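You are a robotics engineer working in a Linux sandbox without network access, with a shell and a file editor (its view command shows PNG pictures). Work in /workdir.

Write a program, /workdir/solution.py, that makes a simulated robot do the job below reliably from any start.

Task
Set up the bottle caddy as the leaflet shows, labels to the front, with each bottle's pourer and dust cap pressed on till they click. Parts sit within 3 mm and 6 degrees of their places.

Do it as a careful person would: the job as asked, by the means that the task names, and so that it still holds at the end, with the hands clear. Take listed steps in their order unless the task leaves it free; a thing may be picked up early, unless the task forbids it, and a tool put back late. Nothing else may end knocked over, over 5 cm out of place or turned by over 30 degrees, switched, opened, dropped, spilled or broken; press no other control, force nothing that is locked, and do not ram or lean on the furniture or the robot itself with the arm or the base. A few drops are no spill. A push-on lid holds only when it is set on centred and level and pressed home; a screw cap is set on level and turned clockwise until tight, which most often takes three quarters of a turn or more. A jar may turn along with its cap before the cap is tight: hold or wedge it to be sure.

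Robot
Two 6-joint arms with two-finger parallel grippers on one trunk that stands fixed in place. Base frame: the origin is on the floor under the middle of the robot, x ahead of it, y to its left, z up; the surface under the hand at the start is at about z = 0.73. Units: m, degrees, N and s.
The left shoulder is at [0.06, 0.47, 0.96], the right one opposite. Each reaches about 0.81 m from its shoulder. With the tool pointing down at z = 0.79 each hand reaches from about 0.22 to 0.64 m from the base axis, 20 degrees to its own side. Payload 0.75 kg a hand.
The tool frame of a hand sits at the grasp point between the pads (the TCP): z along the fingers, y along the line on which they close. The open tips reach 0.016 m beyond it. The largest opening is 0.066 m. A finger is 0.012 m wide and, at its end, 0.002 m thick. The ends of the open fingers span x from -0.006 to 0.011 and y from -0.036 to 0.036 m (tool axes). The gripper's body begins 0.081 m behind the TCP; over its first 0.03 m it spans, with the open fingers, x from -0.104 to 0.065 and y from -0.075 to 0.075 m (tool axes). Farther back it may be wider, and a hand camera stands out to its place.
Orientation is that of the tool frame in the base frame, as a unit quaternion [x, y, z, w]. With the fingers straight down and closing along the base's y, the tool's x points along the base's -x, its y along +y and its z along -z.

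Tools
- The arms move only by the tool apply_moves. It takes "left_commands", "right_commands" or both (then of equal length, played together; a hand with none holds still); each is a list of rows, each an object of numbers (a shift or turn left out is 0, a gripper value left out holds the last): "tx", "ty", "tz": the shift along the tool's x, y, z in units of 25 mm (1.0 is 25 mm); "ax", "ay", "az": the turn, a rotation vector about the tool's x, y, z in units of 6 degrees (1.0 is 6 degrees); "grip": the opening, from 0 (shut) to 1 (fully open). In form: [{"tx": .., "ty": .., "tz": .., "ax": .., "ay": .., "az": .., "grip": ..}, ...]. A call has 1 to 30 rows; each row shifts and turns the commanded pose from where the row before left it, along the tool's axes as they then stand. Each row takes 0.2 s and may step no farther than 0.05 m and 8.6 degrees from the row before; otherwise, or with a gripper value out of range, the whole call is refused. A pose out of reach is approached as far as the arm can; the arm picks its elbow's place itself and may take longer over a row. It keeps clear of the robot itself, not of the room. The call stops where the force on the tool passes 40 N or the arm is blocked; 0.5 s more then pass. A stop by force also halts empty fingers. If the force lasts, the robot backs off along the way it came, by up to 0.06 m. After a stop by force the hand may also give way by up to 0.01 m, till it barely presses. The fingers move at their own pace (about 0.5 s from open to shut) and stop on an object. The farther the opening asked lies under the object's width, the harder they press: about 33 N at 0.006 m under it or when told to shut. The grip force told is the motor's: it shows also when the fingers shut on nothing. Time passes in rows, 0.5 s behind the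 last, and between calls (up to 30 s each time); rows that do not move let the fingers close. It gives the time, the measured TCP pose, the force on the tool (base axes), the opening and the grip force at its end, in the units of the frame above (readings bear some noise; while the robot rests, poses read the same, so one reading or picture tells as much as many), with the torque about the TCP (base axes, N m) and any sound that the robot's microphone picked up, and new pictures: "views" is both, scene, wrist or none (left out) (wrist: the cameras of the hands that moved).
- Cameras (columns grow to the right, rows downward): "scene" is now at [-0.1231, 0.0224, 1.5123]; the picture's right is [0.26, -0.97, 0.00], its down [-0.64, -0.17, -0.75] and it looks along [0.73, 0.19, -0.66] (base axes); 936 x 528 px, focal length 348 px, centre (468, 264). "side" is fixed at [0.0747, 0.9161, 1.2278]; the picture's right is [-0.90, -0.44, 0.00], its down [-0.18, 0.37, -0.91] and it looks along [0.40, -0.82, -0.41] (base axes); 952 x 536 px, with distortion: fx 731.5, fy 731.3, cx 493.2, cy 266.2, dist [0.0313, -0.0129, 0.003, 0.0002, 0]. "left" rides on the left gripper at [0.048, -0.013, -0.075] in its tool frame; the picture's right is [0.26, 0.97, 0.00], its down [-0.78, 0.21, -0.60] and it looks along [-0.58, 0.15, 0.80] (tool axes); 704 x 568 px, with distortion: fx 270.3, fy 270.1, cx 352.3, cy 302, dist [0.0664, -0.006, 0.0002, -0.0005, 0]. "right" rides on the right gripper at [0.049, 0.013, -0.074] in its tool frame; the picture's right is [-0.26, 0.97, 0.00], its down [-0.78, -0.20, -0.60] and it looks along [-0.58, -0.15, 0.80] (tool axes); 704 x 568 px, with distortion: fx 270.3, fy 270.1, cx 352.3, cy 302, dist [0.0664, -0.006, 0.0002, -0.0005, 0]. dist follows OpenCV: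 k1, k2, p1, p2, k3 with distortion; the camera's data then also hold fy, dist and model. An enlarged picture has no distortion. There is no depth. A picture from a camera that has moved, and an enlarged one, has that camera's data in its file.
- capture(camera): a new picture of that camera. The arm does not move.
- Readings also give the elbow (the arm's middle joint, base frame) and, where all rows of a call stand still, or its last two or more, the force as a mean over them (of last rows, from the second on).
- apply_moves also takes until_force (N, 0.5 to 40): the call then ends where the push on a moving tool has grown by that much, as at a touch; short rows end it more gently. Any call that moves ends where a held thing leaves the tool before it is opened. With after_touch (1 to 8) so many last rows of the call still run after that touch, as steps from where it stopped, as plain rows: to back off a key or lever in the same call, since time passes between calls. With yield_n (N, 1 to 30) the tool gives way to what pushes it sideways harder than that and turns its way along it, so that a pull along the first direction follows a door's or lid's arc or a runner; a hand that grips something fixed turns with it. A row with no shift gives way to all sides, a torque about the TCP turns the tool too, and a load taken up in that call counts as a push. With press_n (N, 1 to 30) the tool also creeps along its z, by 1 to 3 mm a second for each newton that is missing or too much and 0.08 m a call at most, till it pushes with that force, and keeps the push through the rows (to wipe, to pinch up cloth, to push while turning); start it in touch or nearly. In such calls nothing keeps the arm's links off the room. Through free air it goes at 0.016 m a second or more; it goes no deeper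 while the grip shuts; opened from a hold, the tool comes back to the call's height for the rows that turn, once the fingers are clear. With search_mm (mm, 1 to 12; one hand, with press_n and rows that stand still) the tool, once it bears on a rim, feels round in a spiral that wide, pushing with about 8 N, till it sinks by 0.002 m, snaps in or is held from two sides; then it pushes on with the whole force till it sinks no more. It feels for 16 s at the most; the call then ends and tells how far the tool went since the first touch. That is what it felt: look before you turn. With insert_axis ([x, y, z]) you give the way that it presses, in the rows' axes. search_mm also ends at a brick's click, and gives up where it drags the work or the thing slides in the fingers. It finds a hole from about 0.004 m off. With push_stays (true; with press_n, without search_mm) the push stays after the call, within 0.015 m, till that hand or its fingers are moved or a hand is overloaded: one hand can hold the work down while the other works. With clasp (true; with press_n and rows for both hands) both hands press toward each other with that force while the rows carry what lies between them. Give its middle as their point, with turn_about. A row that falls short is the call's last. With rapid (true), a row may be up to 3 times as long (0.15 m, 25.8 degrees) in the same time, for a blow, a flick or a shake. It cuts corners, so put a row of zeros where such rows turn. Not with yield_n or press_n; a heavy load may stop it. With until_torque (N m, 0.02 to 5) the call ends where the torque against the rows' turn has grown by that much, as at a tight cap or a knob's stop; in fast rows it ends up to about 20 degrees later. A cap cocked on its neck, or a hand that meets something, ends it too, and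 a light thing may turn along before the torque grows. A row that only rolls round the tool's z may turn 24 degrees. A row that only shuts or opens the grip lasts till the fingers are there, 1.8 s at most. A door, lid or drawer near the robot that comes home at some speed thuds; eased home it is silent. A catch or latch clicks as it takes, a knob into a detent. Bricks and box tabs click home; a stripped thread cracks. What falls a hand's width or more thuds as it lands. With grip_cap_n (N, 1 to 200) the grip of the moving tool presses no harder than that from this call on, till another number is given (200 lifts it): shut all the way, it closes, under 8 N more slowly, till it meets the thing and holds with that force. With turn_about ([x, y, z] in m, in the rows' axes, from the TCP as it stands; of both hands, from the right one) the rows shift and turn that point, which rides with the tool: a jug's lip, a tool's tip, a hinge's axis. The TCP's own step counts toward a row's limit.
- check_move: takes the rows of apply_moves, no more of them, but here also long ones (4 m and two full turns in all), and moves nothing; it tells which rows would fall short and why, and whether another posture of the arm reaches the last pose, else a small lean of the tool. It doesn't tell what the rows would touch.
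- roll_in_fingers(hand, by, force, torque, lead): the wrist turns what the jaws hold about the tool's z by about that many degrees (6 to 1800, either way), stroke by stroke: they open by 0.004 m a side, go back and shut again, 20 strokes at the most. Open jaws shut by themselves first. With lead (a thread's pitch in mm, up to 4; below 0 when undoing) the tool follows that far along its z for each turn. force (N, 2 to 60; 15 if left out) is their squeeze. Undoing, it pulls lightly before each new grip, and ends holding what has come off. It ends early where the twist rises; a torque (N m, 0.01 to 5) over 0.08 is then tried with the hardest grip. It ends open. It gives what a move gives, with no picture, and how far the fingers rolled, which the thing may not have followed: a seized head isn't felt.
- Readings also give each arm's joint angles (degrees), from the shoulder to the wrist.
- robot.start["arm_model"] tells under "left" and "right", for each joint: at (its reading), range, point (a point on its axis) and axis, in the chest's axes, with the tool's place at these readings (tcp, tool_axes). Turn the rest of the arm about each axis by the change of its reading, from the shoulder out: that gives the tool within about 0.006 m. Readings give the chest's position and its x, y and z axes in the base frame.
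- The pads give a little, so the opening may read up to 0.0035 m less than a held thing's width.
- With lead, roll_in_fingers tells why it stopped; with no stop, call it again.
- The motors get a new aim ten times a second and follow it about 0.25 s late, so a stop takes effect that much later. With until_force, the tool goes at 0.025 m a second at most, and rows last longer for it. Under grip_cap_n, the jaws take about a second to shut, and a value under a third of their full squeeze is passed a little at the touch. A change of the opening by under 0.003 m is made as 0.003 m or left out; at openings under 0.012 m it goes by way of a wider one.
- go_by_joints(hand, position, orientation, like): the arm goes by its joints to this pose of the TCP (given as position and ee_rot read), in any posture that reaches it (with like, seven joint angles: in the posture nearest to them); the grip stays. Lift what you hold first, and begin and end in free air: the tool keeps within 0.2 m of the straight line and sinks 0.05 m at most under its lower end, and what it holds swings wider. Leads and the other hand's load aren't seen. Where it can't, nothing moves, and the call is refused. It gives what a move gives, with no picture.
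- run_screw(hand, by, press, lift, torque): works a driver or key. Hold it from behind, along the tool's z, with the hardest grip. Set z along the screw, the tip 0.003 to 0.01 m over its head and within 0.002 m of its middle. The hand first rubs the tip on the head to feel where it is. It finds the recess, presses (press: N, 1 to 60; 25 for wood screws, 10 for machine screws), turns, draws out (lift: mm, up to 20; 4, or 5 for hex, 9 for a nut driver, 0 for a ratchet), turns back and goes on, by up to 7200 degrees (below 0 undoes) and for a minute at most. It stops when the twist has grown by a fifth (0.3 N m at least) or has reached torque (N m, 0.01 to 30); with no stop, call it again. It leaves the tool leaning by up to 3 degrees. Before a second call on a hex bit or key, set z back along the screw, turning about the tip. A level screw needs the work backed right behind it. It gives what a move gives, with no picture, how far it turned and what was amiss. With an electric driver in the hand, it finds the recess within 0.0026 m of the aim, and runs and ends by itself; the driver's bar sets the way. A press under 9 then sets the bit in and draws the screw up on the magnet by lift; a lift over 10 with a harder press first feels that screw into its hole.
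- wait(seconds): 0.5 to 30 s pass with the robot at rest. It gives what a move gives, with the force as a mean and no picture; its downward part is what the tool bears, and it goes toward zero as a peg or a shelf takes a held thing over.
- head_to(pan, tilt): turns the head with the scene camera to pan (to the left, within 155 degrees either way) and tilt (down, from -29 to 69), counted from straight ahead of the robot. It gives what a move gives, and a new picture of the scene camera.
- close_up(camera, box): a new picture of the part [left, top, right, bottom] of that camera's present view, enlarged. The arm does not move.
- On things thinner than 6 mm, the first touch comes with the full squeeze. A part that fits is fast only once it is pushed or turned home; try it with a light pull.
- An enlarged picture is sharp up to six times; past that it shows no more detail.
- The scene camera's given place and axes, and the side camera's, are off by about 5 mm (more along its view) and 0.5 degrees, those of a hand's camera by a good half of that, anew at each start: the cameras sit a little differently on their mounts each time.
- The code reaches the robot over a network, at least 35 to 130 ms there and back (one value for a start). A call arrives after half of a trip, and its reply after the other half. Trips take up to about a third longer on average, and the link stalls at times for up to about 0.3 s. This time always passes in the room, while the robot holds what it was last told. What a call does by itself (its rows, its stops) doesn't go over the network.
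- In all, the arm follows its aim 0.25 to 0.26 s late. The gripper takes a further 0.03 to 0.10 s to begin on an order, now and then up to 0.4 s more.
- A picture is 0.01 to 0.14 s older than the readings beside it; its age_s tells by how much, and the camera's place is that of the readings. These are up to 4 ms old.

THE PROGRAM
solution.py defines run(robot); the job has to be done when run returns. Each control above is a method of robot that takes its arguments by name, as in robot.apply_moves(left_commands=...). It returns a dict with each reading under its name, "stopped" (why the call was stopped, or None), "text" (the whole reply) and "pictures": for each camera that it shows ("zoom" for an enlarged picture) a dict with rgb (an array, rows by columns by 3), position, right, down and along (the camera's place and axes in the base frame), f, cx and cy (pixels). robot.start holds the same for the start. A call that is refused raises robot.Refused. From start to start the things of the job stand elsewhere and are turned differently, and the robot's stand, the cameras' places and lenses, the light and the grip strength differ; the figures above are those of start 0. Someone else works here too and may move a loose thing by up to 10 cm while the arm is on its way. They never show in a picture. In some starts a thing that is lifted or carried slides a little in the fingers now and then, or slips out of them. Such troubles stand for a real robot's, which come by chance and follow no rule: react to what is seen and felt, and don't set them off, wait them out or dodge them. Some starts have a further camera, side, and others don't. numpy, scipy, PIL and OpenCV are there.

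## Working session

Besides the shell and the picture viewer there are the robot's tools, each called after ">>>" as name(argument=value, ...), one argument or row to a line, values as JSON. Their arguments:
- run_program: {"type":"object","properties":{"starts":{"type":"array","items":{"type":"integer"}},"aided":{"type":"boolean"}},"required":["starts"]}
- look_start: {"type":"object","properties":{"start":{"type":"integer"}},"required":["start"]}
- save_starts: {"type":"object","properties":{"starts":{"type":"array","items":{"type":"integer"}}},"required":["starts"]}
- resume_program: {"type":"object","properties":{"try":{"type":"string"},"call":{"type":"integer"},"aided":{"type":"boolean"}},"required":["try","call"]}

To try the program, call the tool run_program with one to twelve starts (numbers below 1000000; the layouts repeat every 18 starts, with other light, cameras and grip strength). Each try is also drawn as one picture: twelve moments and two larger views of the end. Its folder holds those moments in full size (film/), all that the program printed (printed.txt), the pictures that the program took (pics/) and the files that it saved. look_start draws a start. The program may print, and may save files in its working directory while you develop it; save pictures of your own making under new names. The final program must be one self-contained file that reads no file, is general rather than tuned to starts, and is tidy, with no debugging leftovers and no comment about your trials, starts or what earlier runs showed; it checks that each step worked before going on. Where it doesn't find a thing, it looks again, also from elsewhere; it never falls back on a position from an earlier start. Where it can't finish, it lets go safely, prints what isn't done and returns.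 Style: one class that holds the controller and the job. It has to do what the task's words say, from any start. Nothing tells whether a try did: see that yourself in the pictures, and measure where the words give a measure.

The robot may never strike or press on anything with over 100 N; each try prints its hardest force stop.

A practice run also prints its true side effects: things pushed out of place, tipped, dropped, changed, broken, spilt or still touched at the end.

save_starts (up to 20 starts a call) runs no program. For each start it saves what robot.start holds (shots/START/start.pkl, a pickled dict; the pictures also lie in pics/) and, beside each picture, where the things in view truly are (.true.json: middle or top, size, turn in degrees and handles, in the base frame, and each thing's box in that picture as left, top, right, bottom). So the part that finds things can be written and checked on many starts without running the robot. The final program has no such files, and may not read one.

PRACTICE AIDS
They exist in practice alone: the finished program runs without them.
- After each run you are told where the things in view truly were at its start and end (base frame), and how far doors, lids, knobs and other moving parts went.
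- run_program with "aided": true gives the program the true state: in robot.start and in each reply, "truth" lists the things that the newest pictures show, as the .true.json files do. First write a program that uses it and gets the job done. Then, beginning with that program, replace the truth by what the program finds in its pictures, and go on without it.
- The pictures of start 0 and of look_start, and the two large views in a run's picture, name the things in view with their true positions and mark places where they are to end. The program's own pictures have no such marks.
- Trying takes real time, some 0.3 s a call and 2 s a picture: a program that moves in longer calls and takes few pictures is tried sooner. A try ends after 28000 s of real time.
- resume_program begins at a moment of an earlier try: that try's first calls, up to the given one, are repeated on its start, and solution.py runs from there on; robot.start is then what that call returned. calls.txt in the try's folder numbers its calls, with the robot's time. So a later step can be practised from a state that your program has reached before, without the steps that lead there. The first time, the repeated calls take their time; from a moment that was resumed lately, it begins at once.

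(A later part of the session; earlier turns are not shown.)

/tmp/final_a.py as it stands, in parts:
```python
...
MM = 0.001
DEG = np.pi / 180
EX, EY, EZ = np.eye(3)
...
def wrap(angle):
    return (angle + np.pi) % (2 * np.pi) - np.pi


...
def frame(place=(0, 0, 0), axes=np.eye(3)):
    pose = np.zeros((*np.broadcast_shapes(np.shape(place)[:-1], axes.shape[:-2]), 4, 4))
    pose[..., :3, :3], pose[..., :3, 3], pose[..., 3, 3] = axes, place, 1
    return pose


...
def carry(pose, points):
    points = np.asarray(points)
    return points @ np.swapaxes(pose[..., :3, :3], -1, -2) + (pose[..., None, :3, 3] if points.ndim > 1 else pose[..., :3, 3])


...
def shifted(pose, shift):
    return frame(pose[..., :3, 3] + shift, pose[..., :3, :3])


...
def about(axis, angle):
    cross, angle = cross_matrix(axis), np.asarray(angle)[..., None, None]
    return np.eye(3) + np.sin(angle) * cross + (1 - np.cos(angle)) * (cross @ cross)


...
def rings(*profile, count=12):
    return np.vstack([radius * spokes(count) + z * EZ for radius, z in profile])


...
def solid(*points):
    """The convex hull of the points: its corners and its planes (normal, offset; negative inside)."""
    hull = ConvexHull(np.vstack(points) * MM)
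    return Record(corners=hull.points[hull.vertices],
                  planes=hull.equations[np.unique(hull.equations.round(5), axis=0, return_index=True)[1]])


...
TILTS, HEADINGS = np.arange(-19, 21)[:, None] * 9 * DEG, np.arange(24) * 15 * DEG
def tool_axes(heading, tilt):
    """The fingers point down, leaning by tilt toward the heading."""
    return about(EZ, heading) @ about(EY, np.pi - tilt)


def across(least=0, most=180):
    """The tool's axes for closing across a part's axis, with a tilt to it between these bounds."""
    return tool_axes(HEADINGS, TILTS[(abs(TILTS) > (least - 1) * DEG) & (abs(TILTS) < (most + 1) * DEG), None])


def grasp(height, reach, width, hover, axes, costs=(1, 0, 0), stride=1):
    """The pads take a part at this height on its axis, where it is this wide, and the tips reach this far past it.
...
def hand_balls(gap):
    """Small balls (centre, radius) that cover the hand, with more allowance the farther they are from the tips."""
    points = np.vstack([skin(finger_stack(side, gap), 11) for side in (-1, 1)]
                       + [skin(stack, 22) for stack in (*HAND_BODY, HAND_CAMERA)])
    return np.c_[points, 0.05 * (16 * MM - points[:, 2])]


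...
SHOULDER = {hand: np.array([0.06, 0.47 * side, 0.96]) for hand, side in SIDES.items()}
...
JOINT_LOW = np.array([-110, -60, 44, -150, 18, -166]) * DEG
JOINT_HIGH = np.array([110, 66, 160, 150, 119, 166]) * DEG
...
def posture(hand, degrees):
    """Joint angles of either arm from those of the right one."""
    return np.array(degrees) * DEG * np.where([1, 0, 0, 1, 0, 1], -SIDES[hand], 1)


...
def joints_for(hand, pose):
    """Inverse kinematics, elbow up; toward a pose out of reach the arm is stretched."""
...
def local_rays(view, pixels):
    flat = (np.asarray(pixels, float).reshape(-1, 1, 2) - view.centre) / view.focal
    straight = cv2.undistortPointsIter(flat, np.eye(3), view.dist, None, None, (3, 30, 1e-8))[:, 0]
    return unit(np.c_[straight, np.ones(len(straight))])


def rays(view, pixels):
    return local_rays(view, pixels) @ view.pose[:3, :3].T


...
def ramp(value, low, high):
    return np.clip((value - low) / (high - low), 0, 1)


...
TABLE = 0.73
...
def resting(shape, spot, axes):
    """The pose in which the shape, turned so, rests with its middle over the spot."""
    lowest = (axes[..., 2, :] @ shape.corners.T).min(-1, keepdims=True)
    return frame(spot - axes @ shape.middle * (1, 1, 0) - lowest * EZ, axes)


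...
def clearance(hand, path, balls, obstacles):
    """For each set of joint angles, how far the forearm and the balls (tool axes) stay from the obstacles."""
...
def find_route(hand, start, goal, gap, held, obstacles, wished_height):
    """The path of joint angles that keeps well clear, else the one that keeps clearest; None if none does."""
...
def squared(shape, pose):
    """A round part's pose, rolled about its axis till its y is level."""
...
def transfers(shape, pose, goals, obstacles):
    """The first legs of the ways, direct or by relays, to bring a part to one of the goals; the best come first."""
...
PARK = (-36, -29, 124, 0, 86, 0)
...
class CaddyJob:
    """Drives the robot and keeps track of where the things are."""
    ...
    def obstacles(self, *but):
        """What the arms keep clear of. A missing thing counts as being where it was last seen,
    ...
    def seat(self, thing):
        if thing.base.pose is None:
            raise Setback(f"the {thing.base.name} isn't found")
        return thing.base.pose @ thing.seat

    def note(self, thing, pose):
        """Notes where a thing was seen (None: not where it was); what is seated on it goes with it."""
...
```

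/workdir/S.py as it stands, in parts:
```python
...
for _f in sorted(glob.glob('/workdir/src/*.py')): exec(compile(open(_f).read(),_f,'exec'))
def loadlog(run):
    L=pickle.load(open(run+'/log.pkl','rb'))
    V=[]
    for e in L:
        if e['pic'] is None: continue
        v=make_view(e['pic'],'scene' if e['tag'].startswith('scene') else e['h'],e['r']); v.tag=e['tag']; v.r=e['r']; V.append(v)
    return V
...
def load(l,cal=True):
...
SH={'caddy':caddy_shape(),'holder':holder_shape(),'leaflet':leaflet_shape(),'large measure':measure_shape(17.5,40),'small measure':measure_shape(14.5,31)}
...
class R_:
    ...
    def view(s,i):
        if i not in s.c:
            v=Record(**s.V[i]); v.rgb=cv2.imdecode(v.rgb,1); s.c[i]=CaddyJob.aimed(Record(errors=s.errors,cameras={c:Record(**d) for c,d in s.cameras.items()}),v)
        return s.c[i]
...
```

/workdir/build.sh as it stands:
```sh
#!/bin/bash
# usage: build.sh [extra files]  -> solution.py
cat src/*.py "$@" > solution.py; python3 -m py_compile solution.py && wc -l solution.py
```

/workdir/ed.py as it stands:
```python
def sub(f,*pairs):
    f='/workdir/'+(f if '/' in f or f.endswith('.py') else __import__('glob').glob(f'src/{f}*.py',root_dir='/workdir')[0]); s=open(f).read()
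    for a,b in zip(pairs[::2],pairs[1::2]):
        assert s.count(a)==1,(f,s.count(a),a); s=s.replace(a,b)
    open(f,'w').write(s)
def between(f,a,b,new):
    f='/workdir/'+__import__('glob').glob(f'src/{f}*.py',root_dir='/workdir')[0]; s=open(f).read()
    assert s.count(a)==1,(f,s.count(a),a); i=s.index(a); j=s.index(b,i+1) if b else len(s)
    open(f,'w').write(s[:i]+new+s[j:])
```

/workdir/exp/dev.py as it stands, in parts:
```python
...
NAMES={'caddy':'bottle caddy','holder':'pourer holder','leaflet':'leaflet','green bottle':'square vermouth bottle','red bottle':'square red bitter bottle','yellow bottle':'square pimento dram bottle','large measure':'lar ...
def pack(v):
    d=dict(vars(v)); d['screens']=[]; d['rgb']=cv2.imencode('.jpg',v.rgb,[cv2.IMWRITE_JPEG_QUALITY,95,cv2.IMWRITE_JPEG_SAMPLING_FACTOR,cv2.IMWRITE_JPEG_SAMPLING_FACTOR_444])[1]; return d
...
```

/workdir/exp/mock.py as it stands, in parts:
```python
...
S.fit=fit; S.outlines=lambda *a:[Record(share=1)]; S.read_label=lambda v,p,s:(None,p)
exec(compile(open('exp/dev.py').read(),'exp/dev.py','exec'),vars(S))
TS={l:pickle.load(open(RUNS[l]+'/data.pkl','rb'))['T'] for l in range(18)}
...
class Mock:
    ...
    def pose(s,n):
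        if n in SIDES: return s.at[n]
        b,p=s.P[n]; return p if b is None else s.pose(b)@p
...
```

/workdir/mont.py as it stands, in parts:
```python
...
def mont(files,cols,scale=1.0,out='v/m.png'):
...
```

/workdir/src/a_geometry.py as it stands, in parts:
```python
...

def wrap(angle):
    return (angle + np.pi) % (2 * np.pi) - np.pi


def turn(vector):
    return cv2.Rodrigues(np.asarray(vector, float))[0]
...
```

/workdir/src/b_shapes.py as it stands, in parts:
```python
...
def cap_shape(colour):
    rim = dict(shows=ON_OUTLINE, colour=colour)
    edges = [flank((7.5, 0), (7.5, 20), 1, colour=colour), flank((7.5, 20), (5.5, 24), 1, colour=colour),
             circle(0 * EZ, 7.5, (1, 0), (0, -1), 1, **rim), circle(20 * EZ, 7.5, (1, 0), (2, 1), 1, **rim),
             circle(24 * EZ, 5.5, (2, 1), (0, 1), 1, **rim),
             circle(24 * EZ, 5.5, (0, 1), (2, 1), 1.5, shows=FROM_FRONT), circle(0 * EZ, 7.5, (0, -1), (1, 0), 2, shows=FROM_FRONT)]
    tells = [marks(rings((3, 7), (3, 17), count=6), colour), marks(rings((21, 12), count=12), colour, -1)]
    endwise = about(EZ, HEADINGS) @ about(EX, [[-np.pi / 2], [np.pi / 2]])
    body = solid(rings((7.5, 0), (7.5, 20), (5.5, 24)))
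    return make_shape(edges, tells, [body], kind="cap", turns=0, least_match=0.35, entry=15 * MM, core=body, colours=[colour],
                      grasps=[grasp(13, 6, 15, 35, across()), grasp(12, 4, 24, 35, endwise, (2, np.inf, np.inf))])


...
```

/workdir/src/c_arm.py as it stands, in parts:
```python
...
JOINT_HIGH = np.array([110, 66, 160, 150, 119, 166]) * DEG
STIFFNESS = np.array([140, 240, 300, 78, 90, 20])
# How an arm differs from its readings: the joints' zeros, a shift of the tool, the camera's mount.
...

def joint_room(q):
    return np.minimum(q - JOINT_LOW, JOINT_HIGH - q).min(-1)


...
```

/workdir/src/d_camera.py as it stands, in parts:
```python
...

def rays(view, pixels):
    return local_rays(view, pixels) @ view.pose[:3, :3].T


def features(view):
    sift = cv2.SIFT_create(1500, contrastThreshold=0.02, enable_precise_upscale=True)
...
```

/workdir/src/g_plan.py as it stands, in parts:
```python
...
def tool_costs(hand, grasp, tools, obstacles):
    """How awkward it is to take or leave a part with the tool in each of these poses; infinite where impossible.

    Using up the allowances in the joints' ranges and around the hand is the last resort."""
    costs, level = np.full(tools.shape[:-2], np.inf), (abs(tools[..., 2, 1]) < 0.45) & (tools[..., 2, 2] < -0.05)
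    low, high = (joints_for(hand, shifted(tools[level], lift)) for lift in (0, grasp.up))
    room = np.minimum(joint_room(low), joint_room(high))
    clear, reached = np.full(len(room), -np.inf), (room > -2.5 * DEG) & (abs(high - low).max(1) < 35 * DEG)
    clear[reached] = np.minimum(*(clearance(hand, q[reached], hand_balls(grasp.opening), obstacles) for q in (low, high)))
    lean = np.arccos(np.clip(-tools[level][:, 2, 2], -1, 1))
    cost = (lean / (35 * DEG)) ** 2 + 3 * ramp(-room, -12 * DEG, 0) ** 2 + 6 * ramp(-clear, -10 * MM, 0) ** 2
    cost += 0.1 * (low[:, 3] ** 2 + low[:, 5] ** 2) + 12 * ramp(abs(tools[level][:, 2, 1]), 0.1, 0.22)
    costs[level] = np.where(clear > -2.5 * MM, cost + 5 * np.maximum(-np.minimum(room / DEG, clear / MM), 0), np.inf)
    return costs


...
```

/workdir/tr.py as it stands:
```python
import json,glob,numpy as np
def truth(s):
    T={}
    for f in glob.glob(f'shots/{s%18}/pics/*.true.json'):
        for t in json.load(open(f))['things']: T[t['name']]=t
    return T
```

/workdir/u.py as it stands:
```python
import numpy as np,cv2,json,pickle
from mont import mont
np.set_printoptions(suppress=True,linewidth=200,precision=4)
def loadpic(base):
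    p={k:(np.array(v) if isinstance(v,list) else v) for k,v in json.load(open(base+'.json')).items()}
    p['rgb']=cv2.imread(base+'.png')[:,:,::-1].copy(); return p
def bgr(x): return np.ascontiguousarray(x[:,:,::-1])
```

```bash
cd /workdir && ./py - <<'EOF'
from ed import *
sub('d_','''def rays(view, pixels):
    return local_rays(view, pixels) @ view.pose[:3, :3].T


''','')
sub('a_','''def wrap(angle):
    return (angle + np.pi) % (2 * np.pi) - np.pi


''','')
sub('exp/dev.py','def pack(v):','def wrap(a): return (a+np.pi)%(2*np.pi)-np.pi\ndef pack(v):')
sub('S.py','def loadlog(run):','def wrap(a): return (a+np.pi)%(2*np.pi)-np.pi\ndef loadlog(run):')
sub('c_','''STIFFNESS = np''','''# How far the joints may go beyond these ranges as a last resort.
JOINT_LEEWAY = np.array([2.5, 2.5, 18, 2.5, 2.5, 2.5]) * DEG
STIFFNESS = np''',
'''def joint_room(q):
    return np.minimum(q - JOINT_LOW, JOINT_HIGH - q).min(-1)
''','''def joint_room(q, units=1.0):
    return (np.minimum(q - JOINT_LOW, JOINT_HIGH - q) / units).min(-1)
''')
sub('g_','''    room = np.minimum(joint_room(low), joint_room(high))
    clear, reached = np.full(len(room), -np.inf), (room > -2.5 * DEG) & (abs(high - low).max(1) < 35 * DEG)
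''','''    room, strain = joint_room([low, high]).min(0), -joint_room([low, high], JOINT_LEEWAY).min(0)
    clear, reached = np.full(len(room), -np.inf), (strain < 1) & (abs(high - low).max(1) < 35 * DEG)
''','''cost + 5 * np.maximum(-np.minimum(room / DEG, clear / MM), 0), np.inf)''','''cost + 12.5 * np.maximum(strain, ramp(-clear, 0, 2.5 * MM)), np.inf)''')
EOF
cat > exp/q3.py <<'EOF'
from S import *
start=pickle.load(open('/workdir/shots/0/start.pkl','rb')); j=CaddyJob(Record(start=start))
C=pickle.load(open('/tmp/moved.pkl','rb'))
c=[c for c in C if c[0]==11][0]
C+= [(11,'green cap',frame((x,-.247,TABLE)),c[3]) for x in (.74,.75,.76,.77,.78,.79,.8)]
C+= [(11,'green cap',resting(SH['green cap'],np.array((x,-.247,TABLE)),about(EZ,a)@about(EY,np.pi/2)),c[3]) for x in (.76,.78) for a in np.arange(0,6,.8)]
for l,n,p,P in C:
    j.span=[0,0]
    for t in j.things: t.seated=False
    for t in j.things: j.note(t,p if t.name==n else P[t.name])
    t=next(t for t in j.things if t.name==n)
    legs=list(transfers(t.shape,p,[j.seat(t)],j.obstacles(t)))
    s=f'{l} {np.round(p[:2,3]/MM)} {"L" if p[2,2]<.5 else ""} r{np.linalg.norm((carry(p,t.shape.middle)-SHOULDER["right"])[:2])/MM:.0f} {len(legs)}'
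    if legs:
        g=legs[0]; T=squared(t.shape,p)@g.grip; q=joints_for(g.hand,T); qh=joints_for(g.hand,shifted(T,g.grasp.up))
        r=find_route(g.hand,posture(g.hand,PARK),qh,g.grasp.opening,None,j.obstacles(),.99)
        s+=f' {np.round(q/DEG)} {np.round(qh/DEG)} lean {np.arccos(-T[2,2])/DEG:.0f} clear {clearance(g.hand,[q],hand_balls(g.grasp.opening),j.obstacles(t))[0]/MM:.0f} route {r is not None} stop {np.round(g.stop[:3,3]/MM)}'
    print(s)
EOF
./py exp/q3.py
```

```text
7 [ 760. -178.]  r758 0
4 [ 721. -106.]  r755 0
2 [ 789. -339.]  r741 0
2 [ 762. -272.]  r730 0
5 [ 766. -280.]  r732 0
11 [ 778. -182.]  r774 0
7 [ 743. -119.]  r768 0
16 [ 768. -225.]  r749 0
3 [ 727. -214.] L r705 0
2 [ 813. -308.]  r770 0
11 [ 740. -247.]  r716 3 [19. 67. 49. -8. 19. 11.] [19. 62. 51. -8. 22. 10.] lean 45 clear 3 route True stop [390.  -0. 730.]
11 [ 750. -247.]  r725 0
11 [ 760. -247.]  r735 0
11 [ 770. -247.]  r744 0
11 [ 780. -247.]  r754 0
11 [ 790. -247.]  r763 0
11 [ 800. -247.]  r773 0
11 [ 748. -247.] L r735 0
11 [ 752. -256.] L r735 0
11 [ 760. -259.] L r735 0
11 [ 769. -255.] L r735 0
11 [ 772. -246.] L r735 0
11 [ 768. -238.] L r735 0
11 [ 759. -235.] L r735 0
11 [ 751. -239.] L r735 0
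11 [ 768. -247.] L r754 0
11 [ 772. -256.] L r754 0
11 [ 780. -259.] L r754 0
11 [ 789. -255.] L r754 0
11 [ 792. -246.] L r754 0
11 [ 788. -238.] L r754 0
11 [ 779. -235.] L r754 0
11 [ 771. -239.] L r754 0
```

```bash
cd /workdir && cp src_old3/c_arm.py src_old3/g_plan.py src/ && ./py - <<'EOF'
from ed import *
sub('g_','(room > -2.5 * DEG)','(room > -4 * DEG)')
sub('b_','''grasps=[grasp(13, 6, 15, 35, across()), grasp(12, 4, 24, 35, endwise, (2, np.inf, np.inf))])''',
'''grasps=[grasp(13, 6, 15, 35, across()), grasp(12, 4, 24, 35, endwise, (2, np.inf, np.inf)),
                              grasp(17.5, 3, 15, 35, across(36, 63), (np.inf, 6, np.inf))])''')
EOF
sed -i 's/for x in (.74,.75,.76,.77,.78,.79,.8)/for x in (.72,.73,.735,.74,.745,.75,.755,.76,.765,.77)/; s/for x in (.76,.78) for a/for x in (.72,.735) for a/' exp/q3.py; ./py exp/q3.py
```

```text
7 [ 760. -178.]  r758 0
4 [ 721. -106.]  r755 0
2 [ 789. -339.]  r741 0
2 [ 762. -272.]  r730 5 [ 12.  70.  48.  57.  18. -67.] [ 12.  65.  51.  52.  19. -62.] lean 54 clear 9 route True stop [510.  41. 905.]
5 [ 766. -280.]  r732 4 [ 11.  69.  48.  57.  19. -67.] [ 11.  64.  51.  52.  20. -62.] lean 54 clear 15 route True stop [300.  -0. 730.]
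11 [ 778. -182.]  r774 0
7 [ 743. -119.]  r768 0
16 [ 768. -225.]  r749 0
3 [ 727. -214.] L r705 0
2 [ 813. -308.]  r770 0
11 [ 720. -247.]  r697 27 [19. 66. 47. -5. 32.  8.] [19. 62. 48. -5. 35.  7.] lean 36 clear 9 route True stop [390.  -0. 730.]
11 [ 730. -247.]  r706 10 [ 15.  65.  52.  30.  21. -39.] [ 15.  61.  54.  27.  23. -35.] lean 45 clear 2 route True stop [390.  -0. 730.]
11 [ 735. -247.]  r711 9 [19. 65. 52. -9. 18. 12.] [19. 61. 53. -8. 21. 11.] lean 45 clear 1 route True stop [390.  -0. 730.]
11 [ 740. -247.]  r716 8 [19. 67. 49. -8. 19. 11.] [19. 62. 51. -8. 22. 10.] lean 45 clear 3 route True stop [390.  -0. 730.]
11 [ 745. -247.]  r720 5 [19. 68. 46. -8. 21. 10.] [19. 64. 48. -7. 23.  9.] lean 45 clear 2 route True stop [390.  -0. 730.]
11 [ 750. -247.]  r725 3 [19. 70. 43. -7. 22.  9.] [19. 65. 45. -6. 25.  8.] lean 45 clear 2 route True stop [390.  -0. 730.]
11 [ 755. -247.]  r730 1 [19. 70. 42. -6. 24.  8.] [19. 65. 44. -6. 26.  8.] lean 45 clear 8 route True stop [390.  -0. 730.]
11 [ 760. -247.]  r735 0
11 [ 765. -247.]  r739 0
11 [ 770. -247.]  r744 0
11 [ 708. -247.] L r697 4 [  23.   69.   43.  -22.   37. -143.] [  23.   64.   44.  -21.   39. -145.] lean 36 clear -1 route True stop [390. -12. 737.]
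11 [ 712. -256.] L r697 2 [ 17.  66.  50.  13.  27. -43.] [ 17.  61.  51.  11.  30. -42.] lean 39 clear -1 route True stop [292. 112. 737.]
11 [ 720. -259.] L r697 0
11 [ 729. -255.] L r697 0
11 [ 732. -246.] L r697 5 [  22.   67.   46.  -19.   34. -148.] [  22.   63.   47.  -18.   37. -150.] lean 36 clear -1 route True stop [390.  -0. 730.]
11 [ 728. -238.] L r697 1 [ 16.  65.  50.  18.  28. -51.] [ 16.  61.  51.  16.  31. -49.] lean 39 clear -1 route True stop [270. 162. 737.]
11 [ 719. -235.] L r697 2 [  22.   63.   58.  -40.   19. -129.] [  22.   59.   60.  -35.   21. -134.] lean 45 clear 3 route True stop [292.  -8. 737.]
11 [ 711. -239.] L r697 0
11 [ 723. -247.] L r711 3 [  18.   69.   43.    2.   29. -158.] [  18.   65.   45.    2.   32. -158.] lean 39 clear -1 route True stop [390. -12. 737.]
11 [ 727. -256.] L r711 1 [ 15.  67.  51.  37.  20. -67.] [ 15.  62.  53.  33.  22. -63.] lean 47 clear -1 route True stop [390. -12. 737.]
11 [ 735. -259.] L r711 1 [ 23.  68.  48. -36.  26.  48.] [ 23.  63.  50. -33.  28.  45.] lean 45 clear -1 route True stop [292.  -8. 737.]
11 [ 744. -255.] L r711 0
11 [ 747. -246.] L r711 6 [ 22.  68.  49. -34.  24.  45.] [ 22.  63.  51. -31.  26.  42.] lean 45 clear 0 route True stop [ 300. -120.  730.]
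11 [ 743. -238.] L r711 1 [ 16.  70.  40.  16.  33. -49.] [ 16.  66.  42.  15.  35. -48.] lean 39 clear -1 route True stop [270. 162. 737.]
11 [ 734. -235.] L r711 2 [  22.   67.   51.  -33.   22. -137.] [  22.   62.   53.  -30.   24. -140.] lean 45 clear 3 route True stop [292.  -8. 737.]
11 [ 726. -239.] L r711 0
```

```bash
cd /workdir && ./py - <<'EOF'
from ed import *
sub('b_','''    body = solid(rings((7.5, 0), (7.5, 20), (5.5, 24)))
''','''    outstretched = tool_axes(HEADINGS, np.arange(42, 61, 2)[:, None] * DEG)
    body = solid(rings((7.5, 0), (7.5, 20), (5.5, 24)))
''','grasp(17.5, 3, 15, 35, across(36, 63), (np.inf, 6, np.inf))','grasp(17.5, 3, 15, 35, outstretched, (np.inf, 4, np.inf))')
EOF
sed -i 's/lean {np/h{g.grasp.point[2]\/MM} lean {np/' exp/q3.py; ./py exp/q3.py | head -20
```

```text
7 [ 760. -178.]  r758 0
4 [ 721. -106.]  r755 0
2 [ 789. -339.]  r741 0
2 [ 762. -272.]  r730 14 [ 12.  70.  48.  57.  18. -67.] [ 12.  65.  51.  52.  19. -62.] h13.0 lean 54 clear 9 route True stop [510.  41. 905.]
5 [ 766. -280.]  r732 12 [15. 69. 45. -0. 18.  0.] [15. 64. 47. -0. 20.  0.] h17.5 lean 48 clear 10 route True stop [300.  -0. 730.]
11 [ 778. -182.]  r774 0
7 [ 743. -119.]  r768 0
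16 [ 768. -225.]  r749 0
3 [ 727. -214.] L r705 0
2 [ 813. -308.]  r770 0
11 [ 720. -247.]  r697 37 [19. 66. 47. -5. 32.  8.] [19. 62. 48. -5. 35.  7.] h13.0 lean 36 clear 9 route True stop [390.  -0. 730.]
11 [ 730. -247.]  r706 17 [ 15.  65.  52.  30.  21. -39.] [ 15.  61.  54.  27.  23. -35.] h13.0 lean 45 clear 2 route True stop [390.  -0. 730.]
11 [ 735. -247.]  r711 17 [19. 65. 52. -9. 18. 12.] [19. 61. 53. -8. 21. 11.] h13.0 lean 45 clear 1 route True stop [390.  -0. 730.]
11 [ 740. -247.]  r716 17 [19. 67. 49. -8. 19. 11.] [19. 62. 51. -8. 22. 10.] h13.0 lean 45 clear 3 route True stop [390.  -0. 730.]
11 [ 745. -247.]  r720 15 [19. 66. 49. -9. 19. 11.] [19. 62. 51. -8. 21. 10.] h17.5 lean 46 clear 6 route True stop [390.  -0. 730.]
11 [ 750. -247.]  r725 10 [19. 68. 47. -8. 20. 10.] [19. 63. 48. -7. 23.  9.] h17.5 lean 46 clear 6 route True stop [390.  -0. 730.]
11 [ 755. -247.]  r730 5 [19. 68. 46. -9. 18. 11.] [19. 64. 48. -8. 20. 10.] h17.5 lean 48 clear 4 route True stop [390.  -0. 730.]
11 [ 760. -247.]  r735 2 [ 18.  69.  46. -10.  15.  12.] [18. 64. 48. -9. 18. 10.] h17.5 lean 50 clear 5 route True stop [390.  -0. 730.]
11 [ 765. -247.]  r739 0
11 [ 770. -247.]  r744 0
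```

```bash
cd /workdir && ./build.sh && timeout 550 ./py exp/mock.py "range(2,18,6)" 1 0 2>&1 | tail -4 | cut -c1-100; ./build.sh exp/dev.py
```

```text
1966 solution.py
2 OK 303 calls 0 setbacks 0 faults 16 s
8 OK 324 calls 0 setbacks 0 faults 17 s
14 OK 304 calls 0 setbacks 0 faults 19 s
{'bottle': (419, array([ 61.,  67.,  77.,  94.])), 'pourer': (329, array([ 108.,  146.,  181.,  207.
2047 solution.py
```

>>> run_program(
  starts=[209,205,212,211,207],
  aided=true,
)

```text
start 209: the program ran to its end; ended at 1297 s after 780 calls; force stops 0; side effects: none; picture: runs/024_start209/film.png
truly, at the start (base frame, m): bottle caddy middle [0.57, 0.028, 0.748], turned -88.0 degrees; square vermouth bottle middle [0.56, 0.381, 0.794], turned -64.0 degrees; square red bitter bottle middle [0.47, 0.303, 0.794], turned -76.0 degrees; square pimento dram bottle middle [0.587, 0.263, 0.794], turned -67.0 degrees; large thimble measure middle [0.468, 0.127, 0.75], turned -91.0 degrees; small thimble measure middle [0.357, 0.185, 0.745], turned -22.0 degrees; green pourer middle [0.512, -0.201, 0.774], turned -90.0 degrees; green dust cap middle [0.698, -0.239, 0.742], turned -109.0 degrees; red pourer middle [0.572, -0.201, 0.774], turned -90.0 degrees; red dust cap middle [0.632, -0.237, 0.742], turned -56.0 degrees; yellow pourer middle [0.452, -0.201, 0.774], turned -90.0 degrees; yellow dust cap middle [0.486, -0.143, 0.742], turned -66.0 degrees; pourer holder middle [0.512, -0.201, 0.742], turned -90.0 degrees
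truly, at the end (base frame, m): bottle caddy middle [0.57, 0.028, 0.748], turned -88.0 degrees; square vermouth bottle middle [0.566, 0.132, 0.804], turned -89.0 degrees; square red bitter bottle middle [0.569, 0.063, 0.804], turned -89.0 degrees; square pimento dram bottle middle [0.57, -0.008, 0.804], turned -89.0 degrees; large thimble measure middle [0.589, -0.066, 0.774], turned 133.0 degrees; small thimble measure middle [0.558, -0.11, 0.769], turned -67.0 degrees; green pourer middle [0.566, 0.132, 0.884], turned -33.0 degrees; green dust cap middle [0.566, 0.132, 0.916], turned -110.0 degrees; red pourer middle [0.569, 0.063, 0.884], turned 7.0 degrees; red dust cap middle [0.569, 0.063, 0.916], turned 53.0 degrees; yellow pourer middle [0.57, -0.008, 0.884], turned -4.0 degrees; yellow dust cap middle [0.57, -0.008, 0.916], turned -1.0 degrees; green mailer left inner wall middle [0.305, -0.673, 0.731], turned to 0.0 degrees (shut 90.0, open 0.0); green mailer left wall top middle [0.305, -0.703, 0.731], turned to 0.0 degrees (shut 90.0, open 0.0); green mailer left front ear middle [0.22, -0.739, 0.731], turned to -0.0 degrees (shut 90.0, open 0.0); green mailer left outer wall middle [0.305, -0.734, 0.731], turned to -0.0 degrees (shut 90.0, open 0.0)
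truly, parts that move: green mailer left inner wall turns from 90 (shut) to 0 (open) degrees: 0 at the start, 0 to 0 on the way, 0 at the end; green mailer left wall top turns from 90 (shut) to 0 (open) degrees: 0 at the start, 0 to 0 on the way, 0 at the end; green mailer left front ear turns from 90 (shut) to 0 (open) degrees: -0 at the start, -0 to -0 on the way, -0 at the end; green mailer left outer wall turns from 90 (shut) to 0 (open) degrees: -0 at the start, -0 to -0 on the way, -0 at the end
Trying again: the yellow cap isn't where it was.
The caddy is set up.
calls 780 sim 1296.6 real 1070 cpu 146

start 205: the program ran to its end; ended at 1074 s after 674 calls; force stops 0; side effects: none; picture: runs/024_start205/film.png
truly, at the start (base frame, m): bottle caddy middle [0.546, 0.037, 0.748], turned -113.0 degrees; square vermouth bottle middle [0.553, 0.381, 0.794], turned -76.0 degrees; square red bitter bottle middle [0.347, 0.167, 0.794], turned -65.0 degrees; square pimento dram bottle middle [0.602, 0.263, 0.794], turned -107.0 degrees; large thimble measure middle [0.368, -0.014, 0.75], turned 104.0 degrees; small thimble measure middle [0.287, -0.066, 0.745], turned -162.0 degrees; green pourer middle [0.542, -0.184, 0.774], turned -88.0 degrees; green dust cap middle [0.664, -0.177, 0.742], turned -86.0 degrees; red pourer middle [0.602, -0.181, 0.774], turned -88.0 degrees; red dust cap middle [0.558, -0.298, 0.737], turned -176.0 degrees; yellow pourer middle [0.482, -0.186, 0.774], turned -88.0 degrees; yellow dust cap middle [0.605, -0.274, 0.742], turned -78.0 degrees; pourer holder middle [0.542, -0.184, 0.742], turned -88.0 degrees
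truly, at the end (base frame, m): bottle caddy middle [0.546, 0.037, 0.748], turned -113.0 degrees; square vermouth bottle middle [0.587, 0.133, 0.804], turned -112.0 degrees; square red bitter bottle middle [0.56, 0.069, 0.804], turned -111.0 degrees; square pimento dram bottle middle [0.533, 0.005, 0.804], turned -114.0 degrees; large thimble measure middle [0.525, -0.057, 0.774], turned -153.0 degrees; small thimble measure middle [0.479, -0.083, 0.769], turned -125.0 degrees; green pourer middle [0.587, 0.133, 0.884], turned 16.0 degrees; green dust cap middle [0.587, 0.133, 0.916], turned -68.0 degrees; red pourer middle [0.56, 0.069, 0.884], turned -105.0 degrees; red dust cap middle [0.56, 0.069, 0.916], turned -112.0 degrees; yellow pourer middle [0.533, 0.005, 0.884], turned -28.0 degrees; yellow dust cap middle [0.533, 0.005, 0.916], turned -21.0 degrees; green mailer left inner wall middle [0.255, -0.673, 0.731], turned to 0.0 degrees (shut 90.0, open 0.0); green mailer left wall top middle [0.255, -0.703, 0.731], turned to 0.0 degrees (shut 90.0, open 0.0); cherry pick middle [0.395, 0.589, 0.753], turned -90.0 degrees; green mailer left outer wall middle [0.255, -0.734, 0.731], turned to -0.0 degrees (shut 90.0, open 0.0)
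truly, parts that move: green mailer left inner wall turns from 90 (shut) to 0 (open) degrees: 0 at the start, 0 to 0 on the way, 0 at the end; green mailer left wall top turns from 90 (shut) to 0 (open) degrees: 0 at the start, 0 to 0 on the way, 0 at the end; green mailer left outer wall turns from 90 (shut) to 0 (open) degrees: -0 at the start, -0 to -0 on the way, -0 at the end; green mailer left front ear turns from 90 (shut) to 0 (open) degrees: -0 at the start, -0 to -0 on the way, -0 at the end
The caddy is set up.
calls 674 sim 1073.9 real 961 cpu 134

start 212: the program ran to its end; ended at 1146 s after 657 calls; force stops 0; side effects: none; picture: runs/024_start212/film.png
truly, at the start (base frame, m): bottle caddy middle [0.557, -0.004, 0.748], turned -107.0 degrees; square vermouth bottle middle [0.662, 0.327, 0.794], turned -64.0 degrees; square red bitter bottle middle [0.49, 0.235, 0.794], turned -72.0 degrees; square pimento dram bottle middle [0.606, 0.238, 0.794], turned -118.0 degrees; large thimble measure middle [0.303, 0.266, 0.75], turned 67.0 degrees; small thimble measure middle [0.35, -0.043, 0.745], turned 100.0 degrees; green pourer middle [0.55, -0.255, 0.774], turned -92.0 degrees; green dust cap middle [0.651, -0.344, 0.737], turned -139.0 degrees; red pourer middle [0.61, -0.257, 0.774], turned -92.0 degrees; red dust cap middle [0.39, -0.308, 0.742], turned -62.0 degrees; yellow pourer middle [0.49, -0.253, 0.774], turned -92.0 degrees; yellow dust cap middle [0.45, -0.325, 0.737], turned 54.0 degrees; pourer holder middle [0.55, -0.255, 0.742], turned -92.0 degrees
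truly, at the end (base frame, m): bottle caddy middle [0.557, -0.004, 0.748], turned -107.0 degrees; square vermouth bottle middle [0.588, 0.097, 0.804], turned -107.0 degrees; square red bitter bottle middle [0.568, 0.029, 0.804], turned -107.0 degrees; square pimento dram bottle middle [0.546, -0.037, 0.804], turned -107.0 degrees; large thimble measure middle [0.546, -0.099, 0.774], turned -46.0 degrees; small thimble measure middle [0.502, -0.131, 0.769], turned 74.0 degrees; green pourer middle [0.588, 0.097, 0.884], turned -9.0 degrees; green dust cap middle [0.588, 0.097, 0.916], turned 152.0 degrees; red pourer middle [0.568, 0.029, 0.884], turned -123.0 degrees; red dust cap middle [0.568, 0.029, 0.916], turned 87.0 degrees; yellow pourer middle [0.546, -0.037, 0.884], turned -165.0 degrees; yellow dust cap middle [0.546, -0.037, 0.916], turned 176.0 degrees; green mailer left inner wall middle [0.305, -0.723, 0.731], turned to 0.0 degrees (shut 90.0, open 0.0); green mailer left wall top middle [0.305, -0.753, 0.731], turned to 0.0 degrees (shut 90.0, open 0.0); cherry pick middle [0.445, 0.539, 0.753], turned -90.0 degrees; green mailer left front ear middle [0.22, -0.789, 0.731], turned to -0.0 degrees (shut 90.0, open 0.0)
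truly, parts that move: green mailer left inner wall turns from 90 (shut) to 0 (open) degrees: 0 at the start, 0 to 0 on the way, 0 at the end; green mailer left wall top turns from 90 (shut) to 0 (open) degrees: 0 at the start, 0 to 0 on the way, 0 at the end; green mailer left outer wall turns from 90 (shut) to 0 (open) degrees: -0 at the start, -0 to -0 on the way, -0 at the end; green mailer left front ear turns from 90 (shut) to 0 (open) degrees: -0 at the start, -0 to -0 on the way, -0 at the end
The caddy is set up.
calls 657 sim 1145.9 real 1002 cpu 144

start 211: the program ran to its end; ended at 1082 s after 655 calls; force stops 0; side effects: none; picture: runs/024_start211/film.png
truly, at the start (base frame, m): bottle caddy middle [0.521, -0.064, 0.748], turned -94.0 degrees; square vermouth bottle middle [0.568, 0.313, 0.794], turned 177.0 degrees; square red bitter bottle middle [0.385, 0.192, 0.794], turned -115.0 degrees; square pimento dram bottle middle [0.501, 0.176, 0.794], turned -76.0 degrees; large thimble measure middle [0.412, 0.092, 0.75], turned -40.0 degrees; small thimble measure middle [0.609, -0.067, 0.745], turned 82.0 degrees; green pourer middle [0.486, -0.311, 0.774], turned -89.0 degrees; green dust cap middle [0.543, -0.363, 0.742], turned -62.0 degrees; red pourer middle [0.546, -0.31, 0.774], turned -89.0 degrees; red dust cap middle [0.331, -0.293, 0.742], turned -109.0 degrees; yellow pourer middle [0.426, -0.312, 0.774], turned -89.0 degrees; yellow dust cap middle [0.407, -0.251, 0.737], turned 46.0 degrees; pourer holder middle [0.486, -0.311, 0.742], turned -89.0 degrees; kumquat middle [0.395, 0.42, 0.751], turned -90.0 degrees
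truly, at the end (base frame, m): bottle caddy middle [0.521, -0.064, 0.748], turned -94.0 degrees; square vermouth bottle middle [0.528, 0.041, 0.804], turned -94.0 degrees; square red bitter bottle middle [0.523, -0.028, 0.804], turned -92.0 degrees; square pimento dram bottle middle [0.518, -0.1, 0.804], turned -94.0 degrees; large thimble measure middle [0.531, -0.16, 0.774], turned -18.0 degrees; small thimble measure middle [0.495, -0.2, 0.769], turned 94.0 degrees; green pourer middle [0.528, 0.041, 0.884], turned 30.0 degrees; green dust cap middle [0.528, 0.041, 0.916], turned -64.0 degrees; red pourer middle [0.523, -0.028, 0.884], turned 0.0 degrees; red dust cap middle [0.523, -0.028, 0.916], turned 27.0 degrees; yellow pourer middle [0.518, -0.1, 0.884], turned -123.0 degrees; yellow dust cap middle [0.518, -0.1, 0.916], turned -75.0 degrees; cherry pick middle [0.395, 0.489, 0.753], turned -90.0 degrees; green mailer left inner wall middle [0.255, -0.773, 0.731], turned to 0.0 degrees (shut 90.0, open 0.0); garnish rest middle [0.395, 0.465, 0.743], turned -90.0 degrees; green mailer left wall top middle [0.255, -0.803, 0.731], turned to 0.0 degrees (shut 90.0, open 0.0)
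truly, parts that move: green mailer left inner wall turns from 90 (shut) to 0 (open) degrees: 0 at the start, 0 to 0 on the way, 0 at the end; green mailer left wall top turns from 90 (shut) to 0 (open) degrees: 0 at the start, 0 to 0 on the way, 0 at the end; green mailer left outer wall turns from 90 (shut) to 0 (open) degrees: -0 at the start, -0 to -0 on the way, -0 at the end; green mailer left front ear turns from 90 (shut) to 0 (open) degrees: -0 at the start, -0 to -0 on the way, -0 at the end
The caddy is set up.
calls 655 sim 1082.0 real 956 cpu 133

start 207: the program ran to its end; ended at 1054 s after 626 calls; force stops 0; side effects: none; picture: runs/024_start207/film.png
truly, at the start (base frame, m): bottle caddy middle [0.467, -0.051, 0.748], turned -91.0 degrees; square vermouth bottle middle [0.602, 0.26, 0.794], turned -102.0 degrees; square red bitter bottle middle [0.35, 0.093, 0.794], turned 99.0 degrees; square pimento dram bottle middle [0.525, 0.169, 0.794], turned 44.0 degrees; large thimble measure middle [0.41, 0.165, 0.75], turned 144.0 degrees; small thimble measure middle [0.572, 0.062, 0.745], turned 115.0 degrees; green pourer middle [0.456, -0.28, 0.774], turned -97.0 degrees; green dust cap middle [0.578, -0.276, 0.737], turned -58.0 degrees; red pourer middle [0.516, -0.287, 0.774], turned -97.0 degrees; red dust cap middle [0.326, -0.339, 0.742], turned -107.0 degrees; yellow pourer middle [0.397, -0.272, 0.774], turned -97.0 degrees; yellow dust cap middle [0.499, -0.404, 0.742], turned -125.0 degrees; pourer holder middle [0.456, -0.28, 0.742], turned -97.0 degrees; kumquat middle [0.395, 0.42, 0.751], turned -90.0 degrees
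truly, at the end (base frame, m): bottle caddy middle [0.467, -0.051, 0.748], turned -91.0 degrees; square vermouth bottle middle [0.47, 0.054, 0.804], turned -91.0 degrees; square red bitter bottle middle [0.468, -0.015, 0.804], turned -90.0 degrees; square pimento dram bottle middle [0.466, -0.087, 0.804], turned -91.0 degrees; large thimble measure middle [0.483, -0.146, 0.774], turned 158.0 degrees; small thimble measure middle [0.449, -0.188, 0.769], turned 43.0 degrees; green pourer middle [0.47, 0.054, 0.884], turned -137.0 degrees; green dust cap middle [0.47, 0.054, 0.916], turned -172.0 degrees; red pourer middle [0.468, -0.015, 0.884], turned -112.0 degrees; red dust cap middle [0.468, -0.015, 0.916], turned 125.0 degrees; yellow pourer middle [0.466, -0.087, 0.884], turned -68.0 degrees; yellow dust cap middle [0.466, -0.087, 0.916], turned -96.0 degrees; cherry pick middle [0.395, 0.489, 0.753], turned -90.0 degrees; green mailer left inner wall middle [0.255, -0.773, 0.731], turned to 0.0 degrees (shut 90.0, open 0.0); garnish rest middle [0.395, 0.465, 0.743], turned -90.0 degrees; kumquat middle [0.395, 0.42, 0.751], turned -90.0 degrees
truly, parts that move: green mailer left inner wall turns from 90 (shut) to 0 (open) degrees: 0 at the start, 0 to 0 on the way, 0 at the end; green mailer left wall top turns from 90 (shut) to 0 (open) degrees: 0 at the start, 0 to 0 on the way, 0 at the end; green mailer left outer wall turns from 90 (shut) to 0 (open) degrees: -0 at the start, -0 to -0 on the way, -0 at the end; green mailer left front ear turns from 90 (shut) to 0 (open) degrees: -0 at the start, -0 to -0 on the way, -0 at the end
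Trying again: the large measure isn't where it was.
The caddy is set up.
calls 626 sim 1053.4 real 938 cpu 138
```

```bash
cd /workdir && sed -n 1,46p src/d_camera.py; cat runs/023_start205/pics/008_left.json; echo; ls runs/023_start205/pics/*.png | xargs -n1 basename | sed 's/.png//' | tr '\n' ' ' | cut -c500-2200; echo; sed -n 170,185p runs/023_start205/calls.txt
```

```text
# ---------------------------------------------------------------- cameras and self-calibration

SCENE_ERROR_SIGMA = np.repeat([7 * MM, 0.5 * DEG], 3)
UNSTEADY_SIGMA = np.repeat([0.15 * MM, 0.03 * DEG], 3)


def make_view(picture, camera, reply):
    """A picture with its lens and with what is needed to place the camera."""
    axes = Rotation.from_matrix(np.c_[picture["right"], picture["down"], picture["along"]]).as_matrix()
    pose, readings = frame(picture["position"], axes), {hand: read_pose(reply, hand) for hand in SIDES}
    return Record(camera=camera, rgb=np.asarray(picture["rgb"]), white=np.full(3, 170.0),
                  focal=np.array([picture["f"], picture.get("fy", picture["f"])]),
                  centre=np.array([picture["cx"], picture["cy"]]) - 0.5,
                  dist=np.array(picture.get("dist", np.zeros(5)), float),
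                  pose=pose, mount=inverse(readings[camera]) @ pose if camera in SIDES else pose,
                  readings=readings, gaps={hand: reply[f"{hand}_finger_gap"] for hand in SIDES})


def camera_pose(view, error):
    if view.camera in SIDES:
        q = true_joints(view.camera, view.readings[view.camera], error)
        return tool_pose(view.camera, q) @ nudged(view.mount, error[MOUNT])
    return nudged(view.mount, error)


def project(view, points):
    local = carry(inverse(view.pose), points)
    x, y = np.moveaxis(np.clip(local[..., :2] / np.maximum(local[..., 2:], 1e-4), -2, 2), -1, 0)
    k1, k2, p1, p2, _ = view.dist
    r = x * x + y * y
    gain = 1 + k1 * r + k2 * r * r
    bent = [x * gain + 2 * p1 * x * y + p2 * (r + 2 * x * x), y * gain + p1 * (r + 2 * y * y) + 2 * p2 * x * y]
    return np.stack(bent, -1) * view.focal + view.centre


def local_rays(view, pixels):
    flat = (np.asarray(pixels, float).reshape(-1, 1, 2) - view.centre) / view.focal
    straight = cv2.undistortPointsIter(flat, np.eye(3), view.dist, None, None, (3, 30, 1e-8))[:, 0]
    return unit(np.c_[straight, np.ones(len(straight))])


def features(view):
    sift = cv2.SIFT_create(1500, contrastThreshold=0.02, enable_precise_upscale=True)
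    grey = cv2.normalize(cv2.cvtColor(view.rgb, cv2.COLOR_RGB2GRAY), None, 0, 255, cv2.NORM_MINMAX)
{"position": [0.4325, 0.2531, 1.0361], "right": [-0.211, 0.4487, -0.8684], "down": [0.9089, 0.417, -0.0055], "along": [0.3597, -0.7905, -0.4958], "f": 270.3, "cx": 352.3, "cy": 302.0, "fy": 270.1, "dist": [0.0664, -0.006, 0.0002, -0.0005, 0], "model": "radial", "age_s": 0.053}
1_zoom 122_zoom 123_zoom 124_zoom 126_zoom 129_zoom 130_zoom 131_zoom 134_zoom 135_zoom 144_left 145_zoom 174_left 175_zoom 178_zoom 179_zoom 180_zoom 184_zoom 185_zoom 195_left 196_zoom 220_left 221_zoom 223_zoom 224_zoom 225_zoom 229_zoom 230_zoom 240_zoom 241_zoom 260_left 261_zoom 264_zoom 265_zoom 266_zoom 269_zoom 270_zoom 280_zoom 281_zoom 292_zoom 293_zoom 296_zoom 297_zoom 298_zoom 303_zoom 304_zoom 312_zoom 313_zoom 331_zoom 332_zoom 334_zoom 335_zoom 336_zoom 340_zoom 341_zoom 349_zoom 350_zoom 375_zoom 376_zoom 379_zoom 380_zoom 381_zoom 384_zoom 385_zoom 395_zoom 396_zoom 418_zoom 419_zoom 421_zoom 422_zoom 423_zoom 426_zoom 427_zoom 436_zoom 437_zoom 448_zoom 449_zoom 452_zoom 453_zoom 454_zoom 458_zoom 459_zoom 467_zoom 468_zoom 487_zoom 488_zoom 490_zoom 491_zoom 492_zoom 496_zoom 497_zoom 512_zoom 513_zoom 540_zoom 541_zoom 544_zoom 545_zoom 546_zoom 549_zoom 550_zoom 561_zoom 562_zoom 583_zoom 584_zoom 586_zoom 587_zoom 588_zoom 591_zoom 592_zoom 602_zoom 603_zoom 622_zoom 623_zoom 626_zoom 627_zoom 628_zoom 633_zoom 634_zoom 644_zoom 645_zoom 646_right 650_zoom 651_zoom 652_zoom 653_zoom 656_zoom 657_zoom 677_zoom 678_zoom 680_zoom 681_zoom 682_zoom 

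170 379.2 s apply_moves
171 380.2 s apply_moves
172 381.1 s apply_moves
173 382.1 s apply_moves
174 383.0 s apply_moves
175 383.9 s apply_moves
176 384.9 s apply_moves
177 386.0 s apply_moves
178 387.2 s apply_moves
179 388.3 s apply_moves
180 389.4 s apply_moves
181 390.6 s apply_moves
182 392.7 s apply_moves
183 393.9 s apply_moves
184 395.2 s apply_moves
185 396.4 s apply_moves
```

```bash
cd /workdir && ls runs/023_start212/pics/*.png | xargs -n1 basename | sed 's/.png//' | tr '\n' ' ' | cut -c600-2200; echo; ./py - <<'EOF'
from S import *
ims=[cv2.resize(cv2.imread(f'runs/023_start205/pics/{n}.png'),(600,450)) for n in('644_zoom','645_zoom','646_right','656_zoom')]
mont(ims,2,1,'v/a.png')
EOF
```

```text
_left 146_zoom 173_left 174_zoom 178_zoom 179_zoom 180_zoom 183_zoom 184_zoom 193_left 194_zoom 220_left 221_zoom 224_zoom 225_zoom 226_zoom 229_zoom 230_zoom 244_left 245_zoom 280_left 281_zoom 284_zoom 285_zoom 286_zoom 289_zoom 290_zoom 301_zoom 302_zoom 312_zoom 313_zoom 316_zoom 317_zoom 318_zoom 322_zoom 323_zoom 332_zoom 333_zoom 355_zoom 356_zoom 359_zoom 360_zoom 361_zoom 364_zoom 365_zoom 372_zoom 373_zoom 404_zoom 405_zoom 409_zoom 410_zoom 411_zoom 414_zoom 415_zoom 426_zoom 427_zoom 448_zoom 449_zoom 452_zoom 453_zoom 454_zoom 458_zoom 459_zoom 466_zoom 467_zoom 478_zoom 479_zoom 483_zoom 484_zoom 485_zoom 489_zoom 490_zoom 499_zoom 500_zoom 516_zoom 517_zoom 519_zoom 520_zoom 521_zoom 524_zoom 525_zoom 543_zoom 544_zoom 567_zoom 568_zoom 570_zoom 571_zoom 572_zoom 576_zoom 577_zoom 587_zoom 588_zoom 614_zoom 616_zoom 618_zoom 619_zoom 620_zoom 624_zoom 625_zoom 631_zoom 632_zoom 648_zoom 649_zoom 652_zoom 653_zoom 654_zoom 657_zoom 658_zoom 666_zoom 667_zoom 679_zoom 680_zoom 683_zoom 684_zoom 685_zoom 690_zoom 691_zoom 698_zoom 699_zoom 700_right 704_zoom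 705_zoom 706_zoom 707_zoom 710_zoom 711_zoom 726_zoom 727_zoom 729_zoom 730_zoom 731_zoom 
```

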